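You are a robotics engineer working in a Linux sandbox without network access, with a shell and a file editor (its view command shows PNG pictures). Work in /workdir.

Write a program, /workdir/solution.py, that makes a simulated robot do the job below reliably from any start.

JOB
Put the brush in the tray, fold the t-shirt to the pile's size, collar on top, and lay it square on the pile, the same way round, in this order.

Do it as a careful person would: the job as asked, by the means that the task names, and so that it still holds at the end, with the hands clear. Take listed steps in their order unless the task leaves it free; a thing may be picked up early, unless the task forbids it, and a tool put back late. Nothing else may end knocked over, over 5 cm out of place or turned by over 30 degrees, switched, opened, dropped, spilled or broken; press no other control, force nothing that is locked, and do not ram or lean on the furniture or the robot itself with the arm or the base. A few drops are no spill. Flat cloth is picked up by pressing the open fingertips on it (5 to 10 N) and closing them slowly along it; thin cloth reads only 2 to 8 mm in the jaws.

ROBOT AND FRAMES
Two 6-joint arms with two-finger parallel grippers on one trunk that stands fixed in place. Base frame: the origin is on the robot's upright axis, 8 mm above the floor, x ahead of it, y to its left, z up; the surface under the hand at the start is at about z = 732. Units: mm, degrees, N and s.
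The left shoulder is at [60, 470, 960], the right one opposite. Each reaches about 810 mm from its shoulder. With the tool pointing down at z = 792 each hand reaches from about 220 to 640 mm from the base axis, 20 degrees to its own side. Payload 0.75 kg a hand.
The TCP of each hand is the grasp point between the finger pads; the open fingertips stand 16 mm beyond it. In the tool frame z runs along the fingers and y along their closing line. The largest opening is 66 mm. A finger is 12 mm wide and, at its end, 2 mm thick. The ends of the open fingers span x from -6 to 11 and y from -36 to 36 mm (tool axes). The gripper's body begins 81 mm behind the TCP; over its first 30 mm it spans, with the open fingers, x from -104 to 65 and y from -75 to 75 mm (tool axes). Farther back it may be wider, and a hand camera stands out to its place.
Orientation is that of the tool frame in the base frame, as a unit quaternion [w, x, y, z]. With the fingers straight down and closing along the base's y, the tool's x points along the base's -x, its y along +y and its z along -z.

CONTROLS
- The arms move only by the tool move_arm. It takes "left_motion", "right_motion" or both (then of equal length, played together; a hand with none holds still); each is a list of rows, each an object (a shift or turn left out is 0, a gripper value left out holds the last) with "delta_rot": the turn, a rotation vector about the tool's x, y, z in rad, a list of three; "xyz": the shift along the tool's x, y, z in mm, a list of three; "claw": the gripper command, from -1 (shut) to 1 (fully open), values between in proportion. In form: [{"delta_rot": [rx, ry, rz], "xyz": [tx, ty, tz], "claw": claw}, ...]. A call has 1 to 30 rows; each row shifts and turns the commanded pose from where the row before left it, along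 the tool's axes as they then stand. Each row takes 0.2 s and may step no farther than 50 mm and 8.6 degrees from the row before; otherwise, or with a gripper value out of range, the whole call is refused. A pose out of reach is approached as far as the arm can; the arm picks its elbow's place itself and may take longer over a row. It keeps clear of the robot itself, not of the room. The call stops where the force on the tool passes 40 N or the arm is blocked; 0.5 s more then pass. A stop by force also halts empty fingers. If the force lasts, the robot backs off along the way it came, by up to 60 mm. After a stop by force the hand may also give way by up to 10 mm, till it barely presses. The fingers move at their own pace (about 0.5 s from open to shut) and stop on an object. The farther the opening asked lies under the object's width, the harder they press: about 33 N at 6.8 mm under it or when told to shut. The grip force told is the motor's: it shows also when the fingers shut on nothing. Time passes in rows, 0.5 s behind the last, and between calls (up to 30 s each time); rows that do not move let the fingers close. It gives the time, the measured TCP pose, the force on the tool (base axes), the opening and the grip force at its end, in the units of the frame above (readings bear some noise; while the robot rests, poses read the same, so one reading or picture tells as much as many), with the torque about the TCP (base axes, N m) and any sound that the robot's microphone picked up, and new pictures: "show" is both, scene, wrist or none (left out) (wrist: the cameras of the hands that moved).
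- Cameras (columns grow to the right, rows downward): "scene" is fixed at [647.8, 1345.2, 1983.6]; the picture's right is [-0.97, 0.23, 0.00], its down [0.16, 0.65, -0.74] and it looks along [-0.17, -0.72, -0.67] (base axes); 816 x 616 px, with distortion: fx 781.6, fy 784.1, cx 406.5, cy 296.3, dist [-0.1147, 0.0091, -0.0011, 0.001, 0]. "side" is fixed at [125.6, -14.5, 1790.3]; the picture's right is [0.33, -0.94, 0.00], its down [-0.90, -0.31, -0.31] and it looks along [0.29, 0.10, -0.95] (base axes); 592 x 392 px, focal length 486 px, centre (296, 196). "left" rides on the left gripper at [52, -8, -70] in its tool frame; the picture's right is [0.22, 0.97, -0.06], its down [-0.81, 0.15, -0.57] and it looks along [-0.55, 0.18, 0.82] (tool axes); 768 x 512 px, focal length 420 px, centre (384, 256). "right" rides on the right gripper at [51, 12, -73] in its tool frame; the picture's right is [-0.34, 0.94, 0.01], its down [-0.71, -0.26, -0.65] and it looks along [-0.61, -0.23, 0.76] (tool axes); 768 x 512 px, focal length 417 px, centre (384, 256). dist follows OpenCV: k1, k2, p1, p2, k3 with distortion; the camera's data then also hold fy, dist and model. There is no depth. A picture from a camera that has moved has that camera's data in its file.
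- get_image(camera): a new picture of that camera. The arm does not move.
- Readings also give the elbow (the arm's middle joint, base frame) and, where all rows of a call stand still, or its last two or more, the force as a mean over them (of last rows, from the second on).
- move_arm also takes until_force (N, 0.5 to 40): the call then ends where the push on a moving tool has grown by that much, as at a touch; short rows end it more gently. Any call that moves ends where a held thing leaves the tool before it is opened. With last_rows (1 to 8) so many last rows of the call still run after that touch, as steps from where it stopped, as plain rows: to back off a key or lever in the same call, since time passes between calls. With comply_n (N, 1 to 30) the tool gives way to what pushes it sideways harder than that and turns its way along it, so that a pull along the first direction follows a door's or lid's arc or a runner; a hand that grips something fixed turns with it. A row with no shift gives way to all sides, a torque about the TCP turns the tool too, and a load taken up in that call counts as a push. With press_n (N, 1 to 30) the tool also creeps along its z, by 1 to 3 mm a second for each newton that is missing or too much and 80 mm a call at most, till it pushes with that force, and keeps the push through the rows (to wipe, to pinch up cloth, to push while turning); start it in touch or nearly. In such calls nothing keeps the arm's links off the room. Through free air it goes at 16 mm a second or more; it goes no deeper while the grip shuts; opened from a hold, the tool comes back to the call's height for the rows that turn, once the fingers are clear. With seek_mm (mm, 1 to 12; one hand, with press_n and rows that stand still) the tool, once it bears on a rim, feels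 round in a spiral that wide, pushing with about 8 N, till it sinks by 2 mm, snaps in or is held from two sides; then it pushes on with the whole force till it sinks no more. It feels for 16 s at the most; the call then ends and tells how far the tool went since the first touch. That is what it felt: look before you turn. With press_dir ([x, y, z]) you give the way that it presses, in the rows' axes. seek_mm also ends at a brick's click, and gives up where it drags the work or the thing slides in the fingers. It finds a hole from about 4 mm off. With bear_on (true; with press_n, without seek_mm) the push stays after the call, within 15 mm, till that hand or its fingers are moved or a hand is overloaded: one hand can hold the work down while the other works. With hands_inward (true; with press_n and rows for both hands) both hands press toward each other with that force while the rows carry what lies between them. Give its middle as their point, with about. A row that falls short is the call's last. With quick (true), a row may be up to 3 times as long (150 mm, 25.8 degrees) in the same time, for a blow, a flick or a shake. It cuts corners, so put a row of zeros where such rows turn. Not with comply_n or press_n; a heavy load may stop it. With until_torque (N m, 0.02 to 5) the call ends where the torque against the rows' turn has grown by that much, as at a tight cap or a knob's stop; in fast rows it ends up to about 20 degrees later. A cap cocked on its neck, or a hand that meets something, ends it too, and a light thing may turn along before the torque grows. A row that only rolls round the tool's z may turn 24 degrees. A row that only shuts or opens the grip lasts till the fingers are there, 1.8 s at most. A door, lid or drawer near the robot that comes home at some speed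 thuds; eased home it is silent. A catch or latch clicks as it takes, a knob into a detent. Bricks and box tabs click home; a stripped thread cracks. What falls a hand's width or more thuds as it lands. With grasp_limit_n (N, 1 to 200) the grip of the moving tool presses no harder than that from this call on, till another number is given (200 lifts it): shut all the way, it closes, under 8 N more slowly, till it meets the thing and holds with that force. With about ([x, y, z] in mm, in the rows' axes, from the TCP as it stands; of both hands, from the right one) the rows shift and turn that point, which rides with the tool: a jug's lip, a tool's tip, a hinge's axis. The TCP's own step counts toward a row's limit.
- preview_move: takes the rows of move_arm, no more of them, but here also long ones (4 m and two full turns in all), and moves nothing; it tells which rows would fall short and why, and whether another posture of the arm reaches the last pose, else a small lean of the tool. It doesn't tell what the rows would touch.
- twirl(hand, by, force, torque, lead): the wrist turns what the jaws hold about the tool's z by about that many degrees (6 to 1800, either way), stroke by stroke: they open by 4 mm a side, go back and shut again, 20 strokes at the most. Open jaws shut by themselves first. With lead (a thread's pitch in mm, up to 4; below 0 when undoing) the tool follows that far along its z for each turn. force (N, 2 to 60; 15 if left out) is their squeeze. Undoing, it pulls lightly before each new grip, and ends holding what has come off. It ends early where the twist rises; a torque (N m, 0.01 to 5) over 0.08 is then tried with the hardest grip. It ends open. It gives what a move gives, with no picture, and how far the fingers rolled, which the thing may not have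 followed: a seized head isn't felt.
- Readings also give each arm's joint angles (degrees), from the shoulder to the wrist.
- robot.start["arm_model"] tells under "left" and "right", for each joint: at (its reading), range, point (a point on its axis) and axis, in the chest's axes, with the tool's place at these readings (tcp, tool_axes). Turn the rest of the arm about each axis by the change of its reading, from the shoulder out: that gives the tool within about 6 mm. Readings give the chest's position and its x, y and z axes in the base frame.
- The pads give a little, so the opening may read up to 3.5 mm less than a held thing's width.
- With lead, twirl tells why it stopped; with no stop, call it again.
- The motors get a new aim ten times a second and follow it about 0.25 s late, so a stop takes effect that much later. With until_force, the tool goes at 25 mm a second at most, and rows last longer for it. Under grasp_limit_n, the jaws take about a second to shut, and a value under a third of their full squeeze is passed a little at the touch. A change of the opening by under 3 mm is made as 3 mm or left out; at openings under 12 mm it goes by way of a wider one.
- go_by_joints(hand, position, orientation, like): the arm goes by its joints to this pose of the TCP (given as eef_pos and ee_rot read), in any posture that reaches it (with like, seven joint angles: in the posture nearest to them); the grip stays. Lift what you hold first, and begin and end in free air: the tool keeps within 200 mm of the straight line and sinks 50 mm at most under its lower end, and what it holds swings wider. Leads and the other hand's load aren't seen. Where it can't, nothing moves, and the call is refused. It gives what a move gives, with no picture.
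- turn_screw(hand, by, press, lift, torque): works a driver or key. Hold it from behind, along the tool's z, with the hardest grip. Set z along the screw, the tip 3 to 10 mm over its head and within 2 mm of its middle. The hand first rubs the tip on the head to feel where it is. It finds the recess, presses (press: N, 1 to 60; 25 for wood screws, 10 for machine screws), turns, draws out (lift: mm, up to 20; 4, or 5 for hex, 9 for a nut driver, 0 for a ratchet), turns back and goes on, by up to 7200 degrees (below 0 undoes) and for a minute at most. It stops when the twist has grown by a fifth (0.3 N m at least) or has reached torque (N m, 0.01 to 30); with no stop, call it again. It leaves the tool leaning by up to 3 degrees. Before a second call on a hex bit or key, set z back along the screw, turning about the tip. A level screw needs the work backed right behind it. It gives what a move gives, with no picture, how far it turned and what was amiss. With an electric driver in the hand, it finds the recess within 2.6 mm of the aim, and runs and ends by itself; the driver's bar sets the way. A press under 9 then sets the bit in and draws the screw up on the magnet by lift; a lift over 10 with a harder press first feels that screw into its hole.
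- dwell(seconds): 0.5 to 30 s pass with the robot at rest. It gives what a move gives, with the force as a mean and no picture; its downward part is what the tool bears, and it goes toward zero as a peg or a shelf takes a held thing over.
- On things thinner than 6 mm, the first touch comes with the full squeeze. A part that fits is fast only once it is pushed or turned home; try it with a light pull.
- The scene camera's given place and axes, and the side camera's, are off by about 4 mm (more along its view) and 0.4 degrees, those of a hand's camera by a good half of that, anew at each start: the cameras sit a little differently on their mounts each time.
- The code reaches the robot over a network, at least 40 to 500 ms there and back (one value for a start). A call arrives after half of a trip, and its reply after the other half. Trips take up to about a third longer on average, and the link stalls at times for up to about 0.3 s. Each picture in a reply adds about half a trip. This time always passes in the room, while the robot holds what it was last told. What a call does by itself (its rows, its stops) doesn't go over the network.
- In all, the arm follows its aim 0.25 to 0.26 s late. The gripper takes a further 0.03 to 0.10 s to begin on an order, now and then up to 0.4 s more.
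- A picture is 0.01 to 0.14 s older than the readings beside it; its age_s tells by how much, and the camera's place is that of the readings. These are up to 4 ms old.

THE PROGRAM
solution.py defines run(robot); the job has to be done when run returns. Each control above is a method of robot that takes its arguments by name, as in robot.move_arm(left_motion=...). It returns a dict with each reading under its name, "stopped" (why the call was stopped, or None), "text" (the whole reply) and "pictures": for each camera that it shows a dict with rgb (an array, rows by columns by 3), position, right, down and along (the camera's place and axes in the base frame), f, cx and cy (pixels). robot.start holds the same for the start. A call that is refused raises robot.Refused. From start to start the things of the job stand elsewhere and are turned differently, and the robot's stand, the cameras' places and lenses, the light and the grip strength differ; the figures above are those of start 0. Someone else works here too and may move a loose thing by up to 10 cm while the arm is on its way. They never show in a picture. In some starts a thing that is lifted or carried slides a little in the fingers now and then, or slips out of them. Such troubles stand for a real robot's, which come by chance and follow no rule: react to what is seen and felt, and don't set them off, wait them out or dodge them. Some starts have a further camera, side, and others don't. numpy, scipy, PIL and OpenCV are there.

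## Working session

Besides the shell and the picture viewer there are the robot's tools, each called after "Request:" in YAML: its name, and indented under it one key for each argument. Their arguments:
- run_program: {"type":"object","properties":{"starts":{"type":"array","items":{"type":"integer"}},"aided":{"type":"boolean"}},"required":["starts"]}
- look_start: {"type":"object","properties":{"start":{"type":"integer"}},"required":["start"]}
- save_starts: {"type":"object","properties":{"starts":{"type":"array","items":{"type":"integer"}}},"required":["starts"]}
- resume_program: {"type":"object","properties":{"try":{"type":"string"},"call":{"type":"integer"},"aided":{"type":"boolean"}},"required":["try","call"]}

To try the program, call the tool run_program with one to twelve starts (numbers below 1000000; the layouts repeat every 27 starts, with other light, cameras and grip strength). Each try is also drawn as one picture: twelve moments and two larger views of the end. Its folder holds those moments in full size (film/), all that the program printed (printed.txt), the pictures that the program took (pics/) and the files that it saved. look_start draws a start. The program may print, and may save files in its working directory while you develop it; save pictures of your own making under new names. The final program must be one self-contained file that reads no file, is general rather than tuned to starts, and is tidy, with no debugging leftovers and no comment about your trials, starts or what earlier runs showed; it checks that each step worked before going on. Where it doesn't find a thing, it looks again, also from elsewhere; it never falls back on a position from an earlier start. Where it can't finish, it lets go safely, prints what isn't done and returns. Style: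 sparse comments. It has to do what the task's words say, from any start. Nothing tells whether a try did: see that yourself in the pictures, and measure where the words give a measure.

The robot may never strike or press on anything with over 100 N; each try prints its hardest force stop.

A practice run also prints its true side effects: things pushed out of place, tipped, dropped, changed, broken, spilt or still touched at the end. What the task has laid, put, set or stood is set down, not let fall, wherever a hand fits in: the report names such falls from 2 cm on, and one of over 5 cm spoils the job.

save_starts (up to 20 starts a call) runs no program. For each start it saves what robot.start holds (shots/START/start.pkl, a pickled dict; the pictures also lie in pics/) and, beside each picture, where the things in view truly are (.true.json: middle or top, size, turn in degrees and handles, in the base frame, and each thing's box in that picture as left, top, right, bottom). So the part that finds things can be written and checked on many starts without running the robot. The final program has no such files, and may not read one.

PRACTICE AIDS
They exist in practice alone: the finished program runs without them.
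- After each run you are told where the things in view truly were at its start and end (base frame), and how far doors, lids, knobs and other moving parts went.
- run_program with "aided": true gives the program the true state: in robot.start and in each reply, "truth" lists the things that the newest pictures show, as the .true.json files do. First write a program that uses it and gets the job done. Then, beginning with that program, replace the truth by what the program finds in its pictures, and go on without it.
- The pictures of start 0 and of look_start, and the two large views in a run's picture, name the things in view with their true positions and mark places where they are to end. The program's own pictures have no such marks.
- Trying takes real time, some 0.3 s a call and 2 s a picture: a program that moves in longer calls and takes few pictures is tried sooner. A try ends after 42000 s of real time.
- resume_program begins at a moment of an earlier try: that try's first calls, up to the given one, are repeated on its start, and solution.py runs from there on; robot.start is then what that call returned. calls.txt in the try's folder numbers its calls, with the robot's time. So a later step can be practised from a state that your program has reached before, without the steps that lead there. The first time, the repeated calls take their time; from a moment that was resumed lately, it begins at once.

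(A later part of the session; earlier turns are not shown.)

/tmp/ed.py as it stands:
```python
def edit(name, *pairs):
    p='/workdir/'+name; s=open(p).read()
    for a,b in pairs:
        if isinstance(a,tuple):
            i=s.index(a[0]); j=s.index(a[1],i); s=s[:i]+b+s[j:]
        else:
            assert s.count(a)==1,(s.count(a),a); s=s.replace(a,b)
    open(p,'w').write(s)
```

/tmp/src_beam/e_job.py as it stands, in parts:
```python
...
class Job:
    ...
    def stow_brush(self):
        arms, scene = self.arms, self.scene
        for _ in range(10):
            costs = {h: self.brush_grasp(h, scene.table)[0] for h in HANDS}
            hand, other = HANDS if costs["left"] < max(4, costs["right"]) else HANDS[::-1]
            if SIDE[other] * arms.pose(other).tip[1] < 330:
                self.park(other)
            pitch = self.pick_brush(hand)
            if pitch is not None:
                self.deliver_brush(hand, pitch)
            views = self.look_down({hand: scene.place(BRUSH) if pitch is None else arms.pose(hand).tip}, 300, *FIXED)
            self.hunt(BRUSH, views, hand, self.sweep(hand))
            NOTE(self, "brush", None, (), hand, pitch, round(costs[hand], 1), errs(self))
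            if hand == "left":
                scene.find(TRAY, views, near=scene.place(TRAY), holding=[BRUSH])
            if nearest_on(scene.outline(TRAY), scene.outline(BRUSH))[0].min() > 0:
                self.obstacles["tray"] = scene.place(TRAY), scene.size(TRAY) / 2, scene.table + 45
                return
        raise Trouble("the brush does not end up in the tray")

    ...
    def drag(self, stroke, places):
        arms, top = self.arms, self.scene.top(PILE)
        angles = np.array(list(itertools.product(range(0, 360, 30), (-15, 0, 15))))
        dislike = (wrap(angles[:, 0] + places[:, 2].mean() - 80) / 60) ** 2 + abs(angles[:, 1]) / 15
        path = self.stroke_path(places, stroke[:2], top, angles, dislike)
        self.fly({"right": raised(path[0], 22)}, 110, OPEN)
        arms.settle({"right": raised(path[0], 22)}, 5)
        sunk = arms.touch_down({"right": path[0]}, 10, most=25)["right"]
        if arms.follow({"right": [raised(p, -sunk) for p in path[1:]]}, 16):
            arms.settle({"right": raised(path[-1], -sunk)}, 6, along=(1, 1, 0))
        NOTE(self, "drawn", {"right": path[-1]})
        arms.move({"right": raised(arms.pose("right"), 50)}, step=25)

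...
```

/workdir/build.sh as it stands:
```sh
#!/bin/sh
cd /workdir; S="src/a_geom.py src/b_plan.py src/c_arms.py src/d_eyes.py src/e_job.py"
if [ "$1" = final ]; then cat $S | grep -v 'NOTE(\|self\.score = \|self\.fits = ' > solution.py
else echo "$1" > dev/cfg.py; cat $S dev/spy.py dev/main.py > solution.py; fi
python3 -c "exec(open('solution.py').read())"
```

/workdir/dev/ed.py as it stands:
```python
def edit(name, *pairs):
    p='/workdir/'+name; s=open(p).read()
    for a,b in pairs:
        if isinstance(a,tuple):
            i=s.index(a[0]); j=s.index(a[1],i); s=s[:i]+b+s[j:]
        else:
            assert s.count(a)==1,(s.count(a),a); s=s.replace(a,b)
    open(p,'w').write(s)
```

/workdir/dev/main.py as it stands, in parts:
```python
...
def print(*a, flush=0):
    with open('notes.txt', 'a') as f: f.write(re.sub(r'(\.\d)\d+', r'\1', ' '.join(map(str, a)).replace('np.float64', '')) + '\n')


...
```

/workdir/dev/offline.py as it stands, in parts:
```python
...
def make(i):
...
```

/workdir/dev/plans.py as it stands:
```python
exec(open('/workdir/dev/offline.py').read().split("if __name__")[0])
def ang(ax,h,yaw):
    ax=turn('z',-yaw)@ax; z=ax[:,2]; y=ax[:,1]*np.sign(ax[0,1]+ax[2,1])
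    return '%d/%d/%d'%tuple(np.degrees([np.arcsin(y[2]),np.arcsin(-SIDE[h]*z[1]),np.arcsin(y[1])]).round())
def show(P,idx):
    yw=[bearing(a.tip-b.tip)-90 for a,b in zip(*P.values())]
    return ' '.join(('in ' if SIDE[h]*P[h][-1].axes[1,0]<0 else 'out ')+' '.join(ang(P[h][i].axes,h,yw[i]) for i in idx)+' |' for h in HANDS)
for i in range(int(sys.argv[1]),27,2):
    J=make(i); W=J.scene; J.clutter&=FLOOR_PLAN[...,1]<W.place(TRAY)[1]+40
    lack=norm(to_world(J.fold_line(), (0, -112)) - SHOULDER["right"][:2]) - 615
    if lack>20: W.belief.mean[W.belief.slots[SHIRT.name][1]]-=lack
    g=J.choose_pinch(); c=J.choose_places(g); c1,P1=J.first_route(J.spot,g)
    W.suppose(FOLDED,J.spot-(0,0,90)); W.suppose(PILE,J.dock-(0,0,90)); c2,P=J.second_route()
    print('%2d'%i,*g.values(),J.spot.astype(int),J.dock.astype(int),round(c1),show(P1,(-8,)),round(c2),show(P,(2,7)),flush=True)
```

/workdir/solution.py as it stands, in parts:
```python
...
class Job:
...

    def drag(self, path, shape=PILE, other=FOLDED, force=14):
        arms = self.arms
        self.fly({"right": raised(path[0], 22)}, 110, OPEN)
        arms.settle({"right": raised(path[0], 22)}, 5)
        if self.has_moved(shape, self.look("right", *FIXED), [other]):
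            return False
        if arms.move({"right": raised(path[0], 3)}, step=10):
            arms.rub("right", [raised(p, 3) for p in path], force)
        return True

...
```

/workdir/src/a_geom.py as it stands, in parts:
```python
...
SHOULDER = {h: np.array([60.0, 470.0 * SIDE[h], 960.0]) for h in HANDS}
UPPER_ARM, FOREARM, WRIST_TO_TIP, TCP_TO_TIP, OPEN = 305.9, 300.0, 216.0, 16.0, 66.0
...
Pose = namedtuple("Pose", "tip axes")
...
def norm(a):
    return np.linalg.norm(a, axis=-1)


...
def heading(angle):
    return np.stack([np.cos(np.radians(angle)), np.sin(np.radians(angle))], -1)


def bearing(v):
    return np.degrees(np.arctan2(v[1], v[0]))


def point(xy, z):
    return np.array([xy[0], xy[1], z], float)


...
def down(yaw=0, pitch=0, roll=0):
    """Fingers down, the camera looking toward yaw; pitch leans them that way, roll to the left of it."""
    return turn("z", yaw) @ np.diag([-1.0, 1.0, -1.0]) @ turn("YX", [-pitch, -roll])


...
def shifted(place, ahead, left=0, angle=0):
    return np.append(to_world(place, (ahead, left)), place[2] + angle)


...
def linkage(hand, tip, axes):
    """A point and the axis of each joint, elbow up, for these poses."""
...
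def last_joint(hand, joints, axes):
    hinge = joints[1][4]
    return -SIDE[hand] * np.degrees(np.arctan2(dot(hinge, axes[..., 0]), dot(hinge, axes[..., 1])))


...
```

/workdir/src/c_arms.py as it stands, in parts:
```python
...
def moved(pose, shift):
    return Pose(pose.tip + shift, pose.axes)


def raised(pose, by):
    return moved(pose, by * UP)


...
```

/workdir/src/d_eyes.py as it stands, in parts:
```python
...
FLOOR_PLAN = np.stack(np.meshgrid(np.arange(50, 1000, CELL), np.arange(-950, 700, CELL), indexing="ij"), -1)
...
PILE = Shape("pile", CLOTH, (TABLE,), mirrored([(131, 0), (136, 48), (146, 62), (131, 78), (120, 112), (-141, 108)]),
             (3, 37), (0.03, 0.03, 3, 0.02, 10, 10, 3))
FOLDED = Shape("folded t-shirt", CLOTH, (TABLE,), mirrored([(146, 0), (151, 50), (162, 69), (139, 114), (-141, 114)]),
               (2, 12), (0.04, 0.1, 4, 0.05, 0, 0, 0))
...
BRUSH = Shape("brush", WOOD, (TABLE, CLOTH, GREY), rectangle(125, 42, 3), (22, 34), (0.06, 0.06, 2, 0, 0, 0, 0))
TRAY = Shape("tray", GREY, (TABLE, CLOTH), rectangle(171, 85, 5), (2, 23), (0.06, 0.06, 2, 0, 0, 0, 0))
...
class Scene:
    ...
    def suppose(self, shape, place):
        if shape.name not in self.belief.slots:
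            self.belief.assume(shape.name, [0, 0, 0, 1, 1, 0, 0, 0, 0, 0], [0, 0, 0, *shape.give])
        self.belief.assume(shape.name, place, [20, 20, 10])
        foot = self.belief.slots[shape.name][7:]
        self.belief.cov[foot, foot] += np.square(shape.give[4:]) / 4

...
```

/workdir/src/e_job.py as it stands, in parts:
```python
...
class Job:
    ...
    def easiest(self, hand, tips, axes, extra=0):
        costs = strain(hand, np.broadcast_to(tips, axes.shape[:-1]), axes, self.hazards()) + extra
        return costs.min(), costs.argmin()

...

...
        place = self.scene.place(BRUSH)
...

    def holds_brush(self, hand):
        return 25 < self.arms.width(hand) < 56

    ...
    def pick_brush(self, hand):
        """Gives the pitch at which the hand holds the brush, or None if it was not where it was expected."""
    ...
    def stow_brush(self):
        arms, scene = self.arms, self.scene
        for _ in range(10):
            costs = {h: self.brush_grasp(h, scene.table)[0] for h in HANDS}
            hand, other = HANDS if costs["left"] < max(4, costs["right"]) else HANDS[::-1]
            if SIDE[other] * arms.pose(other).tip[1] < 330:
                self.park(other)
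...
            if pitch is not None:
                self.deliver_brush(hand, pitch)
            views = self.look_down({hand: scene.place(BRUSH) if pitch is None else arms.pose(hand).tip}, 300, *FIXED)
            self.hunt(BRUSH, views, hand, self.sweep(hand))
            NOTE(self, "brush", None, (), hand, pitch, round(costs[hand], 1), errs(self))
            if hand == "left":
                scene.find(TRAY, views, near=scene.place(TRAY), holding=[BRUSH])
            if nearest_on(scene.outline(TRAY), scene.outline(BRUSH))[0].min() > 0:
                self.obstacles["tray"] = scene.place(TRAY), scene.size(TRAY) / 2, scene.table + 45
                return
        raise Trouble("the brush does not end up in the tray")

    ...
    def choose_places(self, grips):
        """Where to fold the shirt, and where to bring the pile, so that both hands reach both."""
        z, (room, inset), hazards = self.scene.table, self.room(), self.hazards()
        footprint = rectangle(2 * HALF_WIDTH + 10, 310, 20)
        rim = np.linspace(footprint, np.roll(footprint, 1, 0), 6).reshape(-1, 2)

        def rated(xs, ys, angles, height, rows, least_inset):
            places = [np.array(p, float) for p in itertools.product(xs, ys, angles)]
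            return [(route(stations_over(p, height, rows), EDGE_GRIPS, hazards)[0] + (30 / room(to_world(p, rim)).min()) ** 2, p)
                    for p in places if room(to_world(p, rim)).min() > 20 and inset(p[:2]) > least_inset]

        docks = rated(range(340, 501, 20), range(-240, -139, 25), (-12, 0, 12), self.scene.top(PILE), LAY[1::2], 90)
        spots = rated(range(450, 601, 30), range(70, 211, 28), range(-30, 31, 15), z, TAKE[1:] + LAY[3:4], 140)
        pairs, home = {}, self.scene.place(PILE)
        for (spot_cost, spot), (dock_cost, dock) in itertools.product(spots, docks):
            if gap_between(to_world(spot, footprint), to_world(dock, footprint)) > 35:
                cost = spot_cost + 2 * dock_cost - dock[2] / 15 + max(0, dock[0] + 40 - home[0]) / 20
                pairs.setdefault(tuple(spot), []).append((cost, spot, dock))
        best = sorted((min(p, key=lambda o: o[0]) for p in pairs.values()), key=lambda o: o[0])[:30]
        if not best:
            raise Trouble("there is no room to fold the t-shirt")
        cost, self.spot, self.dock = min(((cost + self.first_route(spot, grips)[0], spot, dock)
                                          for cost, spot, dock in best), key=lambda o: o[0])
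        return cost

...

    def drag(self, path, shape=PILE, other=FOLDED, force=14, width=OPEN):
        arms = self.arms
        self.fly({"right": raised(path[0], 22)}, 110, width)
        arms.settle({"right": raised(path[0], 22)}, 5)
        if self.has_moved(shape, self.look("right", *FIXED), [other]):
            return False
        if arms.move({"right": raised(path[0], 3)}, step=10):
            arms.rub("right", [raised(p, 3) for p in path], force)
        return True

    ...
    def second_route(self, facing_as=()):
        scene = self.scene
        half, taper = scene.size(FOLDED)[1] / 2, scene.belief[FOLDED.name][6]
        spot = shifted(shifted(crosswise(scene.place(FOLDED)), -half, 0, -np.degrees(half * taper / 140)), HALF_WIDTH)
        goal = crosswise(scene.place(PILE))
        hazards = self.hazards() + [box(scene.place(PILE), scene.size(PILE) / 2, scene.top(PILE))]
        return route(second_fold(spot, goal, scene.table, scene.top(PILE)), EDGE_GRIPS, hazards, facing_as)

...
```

```bash
cd /workdir && python3 - <<'E'
exec(open('/workdir/dev/ed.py').read())
edit('src/e_job.py',('''    def holds_brush(self, hand):''','''    def draw_brush_in(self):
        """Slides a brush that lies too far off toward the right shoulder, the fingertips on its back."""
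        place = self.scene.place(BRUSH)
        out = bearing(place[:2] - SHOULDER["right"][:2])
        tip = point(shifted(place, -35 * heading(out - place[2])[0]), self.scene.table + 38)
        leans = np.arange(10, 66, 3)
        axes = np.array([down(out + 180, -lean) for lean in leans])
        pose = Pose(tip, axes[self.easiest("right", tip, axes, leans / 15)[1]])
        self.drag([pose, moved(pose, point(-80 * heading(out), 0))], BRUSH, PILE, 4, 14)

    def holds_brush(self, hand):'''),
('''            pitch = self.pick_brush(hand)
''','''            far = norm(scene.place(BRUSH)[:2] - SHOULDER[hand][:2]) > 670
            pitch = self.draw_brush_in() if hand == "right" and far and costs[hand] > 9 else self.pick_brush(hand)
'''),
('other=FOLDED, force=14):','other=FOLDED, force=14, width=OPEN):'),
('''raised(path[0], 22)}, 110, OPEN)''','''raised(path[0], 22)}, 110, width)'''))
E
cat > /tmp/p.py <<'E'
exec(open('/workdir/dev/plans.py').read().split("for i in range(int")[0])
J=make(17); W=J.scene; J.obstacles={}; J.clutter[:]=False
for r in range(690,800,15):
    tip=point(SHOULDER['right'][:2]+r*heading(28),W.table+38); leans=np.arange(10,72,3); o=[]
    for ax in ([down(28+180,-l) for l in leans],[down(28,l) for l in leans]):
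        c,i=J.easiest('right',tip,np.array(ax),leans/15); j=linkage('right',tip,ax[i]); o.append((round(c),int(leans[i]),round(last_joint('right',j,ax[i]))))
    print(r,o)
for i,spot in ((12,(570,98,-15)),(10,(480,126,-15))):
  J=make(i); W=J.scene; J.clutter&=FLOOR_PLAN[...,1]<W.place(TRAY)[1]+40; W.suppose(FOLDED,np.array(spot)-(0,0,90))
  for x in (395,420):
    for a in (-12,-6,0,6):
      o=[]
      for y in (-230,-255):
        W.suppose(PILE,np.array([x,y,a-90])); c2,P=J.second_route(); o+=[round(c2),show(P,(7,10,14)).split('|')[0]]
      print(i,x,a,*o)
E
python3 /tmp/p.py
```

```text
690 [(1021, 10, 180), (2, 34, 0)]
705 [(1022, 13, 180), (3, 40, 0)]
720 [(1022, 19, 180), (3, 46, 0)]
735 [(1022, 22, 180), (4, 49, 0)]
750 [(1023, 28, 180), (5, 55, 0)]
765 [(1023, 31, 180), (1007, 58, 0)]
780 [(1023, 37, 180), (1010, 61, 0)]
795 [(1024, 43, 180), (1013, 64, 0)]
12 395 -12 18 in 50/30/0 60/30/0 29/29/-10  21 in 50/30/0 70/30/0 30/30/0 
12 395 -6 19 in 50/30/0 50/30/0 29/29/-10  21 in 60/30/0 60/30/0 29/29/-10 
12 395 0 19 in 50/30/0 50/30/0 28/28/-20  22 in 60/30/0 60/30/0 37/28/-20 
12 395 6 22 in 76/29/-10 49/29/-10 28/28/-20  27 in 80/30/0 59/29/-10 28/28/-20 
12 420 -12 17 in 39/29/10 59/29/10 29/29/-10  20 in 50/30/0 70/30/0 30/30/0 
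12 420 -6 16 in 50/30/0 60/30/0 29/29/-10  20 in 60/30/0 70/30/0 29/29/-10 
12 420 0 17 in 60/30/0 60/30/0 29/29/-10  22 in 60/30/0 60/30/0 29/29/-10 
12 420 6 22 in 76/29/-10 59/29/-10 28/28/-20  27 in 80/30/0 68/29/-10 28/28/-20 
10 395 -12 22 in 50/30/0 60/30/0 29/29/-10  24 in 50/30/0 70/30/0 39/29/-10 
10 395 -6 21 in 50/30/0 50/30/0 29/29/-10  23 in 60/30/0 60/30/0 29/29/-10 
10 395 0 21 in 60/30/0 50/30/0 28/28/-20  23 in 60/30/0 60/30/0 37/28/-20 
10 395 6 23 in 76/29/-10 49/29/-10 28/28/-20  28 in 80/30/0 59/29/-10 28/28/-20 
10 420 -12 19 in 50/30/0 59/29/10 30/30/0  23 in 60/30/0 70/30/0 30/30/0 
10 420 -6 18 in 50/30/0 60/30/0 29/29/-10  22 in 60/30/0 70/30/0 29/29/-10 
10 420 0 18 in 60/30/0 60/30/0 29/29/-10  24 in 70/30/0 60/30/0 29/29/-10 
10 420 6 22 in 70/30/0 50/30/0 28/28/-20  28 in 80/30/0 68/29/-10 28/28/-20 
```

```bash
cd /workdir && python3 - <<'E'
exec(open('/workdir/dev/ed.py').read())
edit('src/e_job.py',('down(out + 180, -lean)','down(out, lean)'),('range(-240, -139, 25), (-12, 0, 12)','range(-238, -139, 24), (-12, -5)'))
E
./build.sh "dict(noside='odd',stop='stow_brush')"; (python3 dev/plans.py 0 > /tmp/p0 & python3 dev/plans.py 1 > /tmp/p1; wait); sort -n /tmp/p0 /tmp/p1 | sed 's/ | out [0-9/ -]*|/ |/g'
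```

```text
 0 112 -112 [570 126 -15] [ 420 -214   -5] 12 in 40/-10/0 | 18 in 40/30/0 50/30/0 |
 1 112 -85 [510 154 -15] [ 400 -190   -5] 18 in 40/10/0 | 20 in 40/30/0 40/30/0 |
 2 112 -112 [570  98 -15] [ 420 -238   -5] 13 in 40/-10/0 | 19 in 40/30/0 60/30/0 |
 3 112 -85 [480 126 -15] [ 420 -238   -5] 15 in 40/10/0 | 18 in 40/30/0 60/30/0 |
 4 112 -85 [480 154 -15] [ 420 -214   -5] 19 in 40/10/0 | 17 in 40/30/0 50/30/0 |
 5 112 -112 [570  98 -15] [ 420 -238   -5] 17 in 40/-10/0 | 18 in 40/30/0 60/30/0 |
 6 112 -112 [510 126 -15] [ 420 -238   -5] 13 in 40/0/0 | 19 in 40/30/0 60/30/0 |
 7 95 -112 [570 126 -15] [ 420 -214   -5] 21 in 39/-10/-10 | 15 in 40/30/0 50/30/0 |
 8 112 -112 [570 126 -15] [ 420 -214   -5] 21 in 39/-10/-10 | 15 in 40/30/0 50/30/0 |
 9 95 -112 [570 126 -15] [ 420 -214   -5] 32 in 39/-10/-10 | 15 in 40/30/0 50/30/0 |
10 112 -85 [510 154 -15] [ 420 -214   -5] 17 in 40/0/0 | 17 in 40/30/0 50/30/0 |
11 112 -112 [570  98 -15] [ 420 -238   -5] 17 in 40/-10/0 | 20 in 40/30/0 60/30/0 |
12 112 -112 [570  98 -15] [ 420 -238   -5] 13 in 40/-10/0 | 17 in 40/30/0 60/30/0 |
13 112 -112 [570  98 -15] [ 420 -238   -5] 15 in 40/-10/0 | 18 in 40/30/0 60/30/0 |
14 112 -112 [570  98 -15] [ 420 -238   -5] 15 in 40/-10/0 | 17 in 40/30/0 60/30/0 |
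15 112 -112 [570  98 -15] [ 420 -238   -5] 16 in 40/-10/0 | 19 in 40/30/0 60/30/0 |
16 112 -85 [480 154 -15] [ 420 -214   -5] 18 in 40/10/0 | 16 in 40/30/0 50/30/0 |
17 112 -112 [570  98 -15] [ 420 -238   -5] 13 in 40/-10/0 | 19 in 40/30/0 60/30/0 |
18 112 -112 [570  98 -15] [ 420 -238   -5] 13 in 40/-10/0 | 17 in 40/30/0 60/30/0 |
19 112 -112 [570  98 -15] [ 420 -238   -5] 12 in 40/-10/0 | 16 in 40/30/0 50/30/0 |
20 112 -112 [570  98 -15] [ 420 -238   -5] 15 in 40/-10/0 | 19 in 40/30/0 60/30/0 |
21 112 -112 [510 126 -15] [ 420 -238   -5] 12 in 40/-10/0 | 19 in 40/30/0 60/30/0 |
22 95 -112 [600 126 -15] [ 420 -214   -5] 23 in 40/-10/0 | 18 in 40/30/0 50/30/0 |
23 112 -85 [480 126 -15] [ 420 -238   -5] 13 in 40/10/0 | 17 in 40/30/0 60/30/0 |
24 80 -112 [570 126 -15] [ 420 -214   -5] 35 in 39/-10/-10 | 15 in 40/30/0 50/30/0 |
25 112 -112 [570  98 -15] [ 420 -238   -5] 12 in 40/-10/0 | 19 in 40/30/0 60/30/0 |
26 112 -112 [510 126 -15] [ 420 -238   -5] 12 in 40/-10/0 | 18 in 40/30/0 60/30/0 |
```

Request:
run_program:
  starts: [125,15,26,44]
  aided: true

```text
start 125: the program ran to its end; ended at 78 s after 48 calls; force stops 0; side effects: none; picture: runs/053_start125/film.png
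truly, at the start (base frame, mm): brush middle [678.0, -126.0, 762.0], turned -148.0 degrees; tray top [306.0, 395.0, 748.0], turned -88.0 degrees; blue work t-shirt middle [451.0, 70.0, 748.0], its own corners (two of the hem, then the upper outer ends) [[315.0, -149.0, 746.0], [301.0, 279.0, 746.0], [406.0, 387.0, 747.0], [428.0, -250.0, 747.0]], the middle of its top edge [303.0, 65.0, 752.0], 59% lying open; tray middle [306.0, 395.0, 756.0], turned -88.0 degrees; folded blue work t-shirt middle [443.0, -417.0, 776.0], turned -78.0 degrees; folded blue work t-shirt middle [459.0, -417.0, 754.0], turned -80.0 degrees
truly, at the end (base frame, mm): brush middle [663.0, -133.0, 765.0], turned -155.0 degrees; tray top [306.0, 395.0, 748.0], turned -88.0 degrees; blue work t-shirt middle [451.0, 70.0, 748.0], its own corners (two of the hem, then the upper outer ends) [[315.0, -149.0, 746.0], [301.0, 279.0, 747.0], [406.0, 387.0, 747.0], [428.0, -250.0, 747.0]], the middle of its top edge [303.0, 65.0, 752.0], 59% lying open; tray middle [306.0, 395.0, 756.0], turned -88.0 degrees; spray bottle middle [811.0, 31.0, 879.0], turned -91.0 degrees; folded blue work t-shirt middle [443.0, -417.0, 776.0], turned -78.0 degrees; folded blue work t-shirt middle [459.0, -417.0, 754.0], turned -80.0 degrees

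start 15: the program ran to its end; ended at 69 s after 56 calls; force stops 0; side effects: none; picture: runs/053_start15/film.png
truly, at the start (base frame, mm): brush middle [713.0, -207.0, 759.0], turned -12.0 degrees; tray top [340.0, 367.0, 746.0], turned -91.0 degrees; blue work t-shirt middle [467.0, 34.0, 747.0], its own corners (two of the hem, then the upper outer ends) [[318.0, -177.0, 744.0], [328.0, 252.0, 745.0], [439.0, 354.0, 745.0], [425.0, -284.0, 745.0]], the middle of its top edge [318.0, 38.0, 751.0], 59% lying open; tray middle [340.0, 367.0, 754.0], turned -91.0 degrees
truly, at the end (base frame, mm): brush middle [345.0, 362.0, 763.0], turned 179.0 degrees; tray top [340.0, 367.0, 746.0], turned -91.0 degrees; blue work t-shirt middle [467.0, 34.0, 747.0], its own corners (two of the hem, then the upper outer ends) [[318.0, -177.0, 744.0], [328.0, 251.0, 746.0], [440.0, 354.0, 746.0], [425.0, -284.0, 746.0]], the middle of its top edge [318.0, 38.0, 751.0], 59% lying open; tray middle [340.0, 367.0, 754.0], turned -91.0 degrees; folded blue work t-shirt middle [433.0, -434.0, 774.0], turned -84.0 degrees; folded blue work t-shirt middle [449.0, -436.0, 753.0], turned -86.0 degrees; glasses case middle [661.0, -549.0, 760.0], turned -130.0 degrees

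start 26: the program ran to its end; ended at 85 s after 73 calls; force stops 0; side effects: none; picture: runs/053_start26/film.png
truly, at the start (base frame, mm): brush middle [738.0, -209.0, 756.0], turned -26.0 degrees; tray top [270.0, 355.0, 742.0], turned -88.0 degrees; blue work t-shirt middle [414.0, 29.0, 742.0], its own corners (two of the hem, then the upper outer ends) [[276.0, -190.0, 739.0], [264.0, 239.0, 740.0], [370.0, 347.0, 741.0], [388.0, -291.0, 741.0]], the middle of its top edge [265.0, 24.0, 746.0], 59% lying open; tray middle [270.0, 355.0, 750.0], turned -88.0 degrees; folded blue work t-shirt middle [401.0, -445.0, 769.0], turned -82.0 degrees
truly, at the end (base frame, mm): brush middle [278.0, 346.0, 760.0], turned -178.0 degrees; tray top [270.0, 355.0, 742.0], turned -88.0 degrees; blue work t-shirt middle [414.0, 29.0, 742.0], its own corners (two of the hem, then the upper outer ends) [[276.0, -190.0, 739.0], [264.0, 239.0, 741.0], [370.0, 346.0, 741.0], [388.0, -291.0, 741.0]], the middle of its top edge [265.0, 24.0, 746.0], 59% lying open; tray middle [270.0, 355.0, 750.0], turned -88.0 degrees; folded blue work t-shirt middle [401.0, -445.0, 769.0], turned -82.0 degrees; folded blue work t-shirt middle [418.0, -448.0, 748.0], turned -84.0 degrees; glasses case middle [639.0, -557.0, 807.0], turned 43.0 degrees

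start 44: the program ran to its end; ended at 134 s after 84 calls; force stops 0; side effects: none; picture: runs/053_start44/film.png
truly, at the start (base frame, mm): brush middle [678.0, -126.0, 762.0], turned -148.0 degrees; tray top [306.0, 395.0, 748.0], turned -88.0 degrees; blue work t-shirt middle [451.0, 69.0, 748.0], its own corners (two of the hem, then the upper outer ends) [[315.0, -150.0, 746.0], [301.0, 279.0, 746.0], [406.0, 387.0, 747.0], [428.0, -251.0, 747.0]], the middle of its top edge [303.0, 64.0, 752.0], 59% lying open; tray middle [306.0, 395.0, 756.0], turned -88.0 degrees
truly, at the end (base frame, mm): brush middle [308.0, 393.0, 766.0], turned -178.0 degrees; tray top [306.0, 395.0, 748.0], turned -88.0 degrees; blue work t-shirt middle [451.0, 69.0, 748.0], its own corners (two of the hem, then the upper outer ends) [[315.0, -150.0, 746.0], [301.0, 279.0, 746.0], [406.0, 387.0, 747.0], [428.0, -251.0, 747.0]], the middle of its top edge [303.0, 64.0, 752.0], 59% lying open; tray middle [306.0, 395.0, 757.0], turned -88.0 degrees; folded blue work t-shirt middle [443.0, -417.0, 776.0], turned -78.0 degrees; folded blue work t-shirt middle [459.0, -417.0, 754.0], turned -81.0 degrees; glasses case middle [671.0, -517.0, 762.0], turned -114.0 degrees
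```

```bash
cd /workdir && for d in runs/053*; do echo $d; cut -c1-140 $d/notes.txt | sed 's/zt.*\] b/b/'; done
```

```text
runs/053_start125
== survey #16 t=23/22 b[-6  5  1] t[-3  0  0]
drawn   #21 t=33/34 r e[-1 -2 -34] F[9 6 -6] w14.2 g0
brush   #26 t=40/40 right None 1011.3 b[-9 -5 -12] t[-3 0 0]
grasp   #32 t=50/46 r e[6 1 11] F[0 -1 12] w20.8 g33
TROUBLE stow_brush the brush is not to be seen
runs/053_start15
== survey #16 t=16/20 b[-2  5  0] t[-1  0  0]
grasp   #22 t=24/25 r e[-2 0 -3] F[-12 -4 3] w39.0 g32
brush   #35 t=40/74 right 30 8.0 b[-1 3 1] t[-1 0 0]
grasp   #43 t=54/90 l e[1 -1 -1] F[6 -6 3] w38.3 g32
brush   #55 t=68/111 left 0 0.0 b[-2 0 0] t[-1 0 0]
== stow_brush #56 t=69/112 b[-2  0  0] t[-1  1  0]
runs/053_start26
== survey #19 t=17/23 b[-4  2  1] t[ 0 -3  0]
drawn   #27 t=28/30 r e[3 3 -2] F[10 4 8] w13.7 g0
brush   #33 t=33/36 right None 9.7 b[-2 1 -1] t[0 -3 0]
grasp   #40 t=43/42 r e[-1 0 -5] F[-19 -7 2] w41.7 g33
brush   #51 t=56/82 right 25 1.7 b[1 0 1] t[0 -3 0]
grasp   #58 t=69/93 l e[1 -1 2] F[-6 7 3] w41.4 g33
brush   #72 t=83/118 left 0 0.0 b[0 -2 0] t[0 -3 0]
== stow_brush #73 t=85/119 b[ 0 -2  0] t[ 0 -1  0]
runs/053_start44
== survey #19 t=26/25 b[-6  2  0] t[-4 -1  0]
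drawn   #25 t=36/33 r e[-4 -1 -40] F[9 5 -7] w13.8 g0
brush   #31 t=43/40 right None 1011.0 b[-20 -4 -1] t[-4 -1 0]
grasp   #37 t=54/46 r e[-1 1 -2] F[-13 -6 7] w34.9 g33
brush   #48 t=71/82 right 0 4.5 b[-3 0 -9] t[-4 -1 0]
grasp   #55 t=88/96 l e[3 3 -1] F[-4 9 1] w34.6 g34
   ! 57 grasp ['stopped in row 6 (left hand): the held thing left the tool; the commanded pose is now the measured one']
brush   #63 t=100/137 left -5 0.1 b[-9 -3 0] t[-4 -1 0]
grasp   #69 t=113/149 l e[-2 0 -4] F[1 -1 2] w40.7 g33
brush   #83 t=130/178 left 0 0.0 b[-5 0 0] t[-4 -1 0]
== stow_brush #84 t=134/180 b[-5  0  0] t[-4 -1  0]
```

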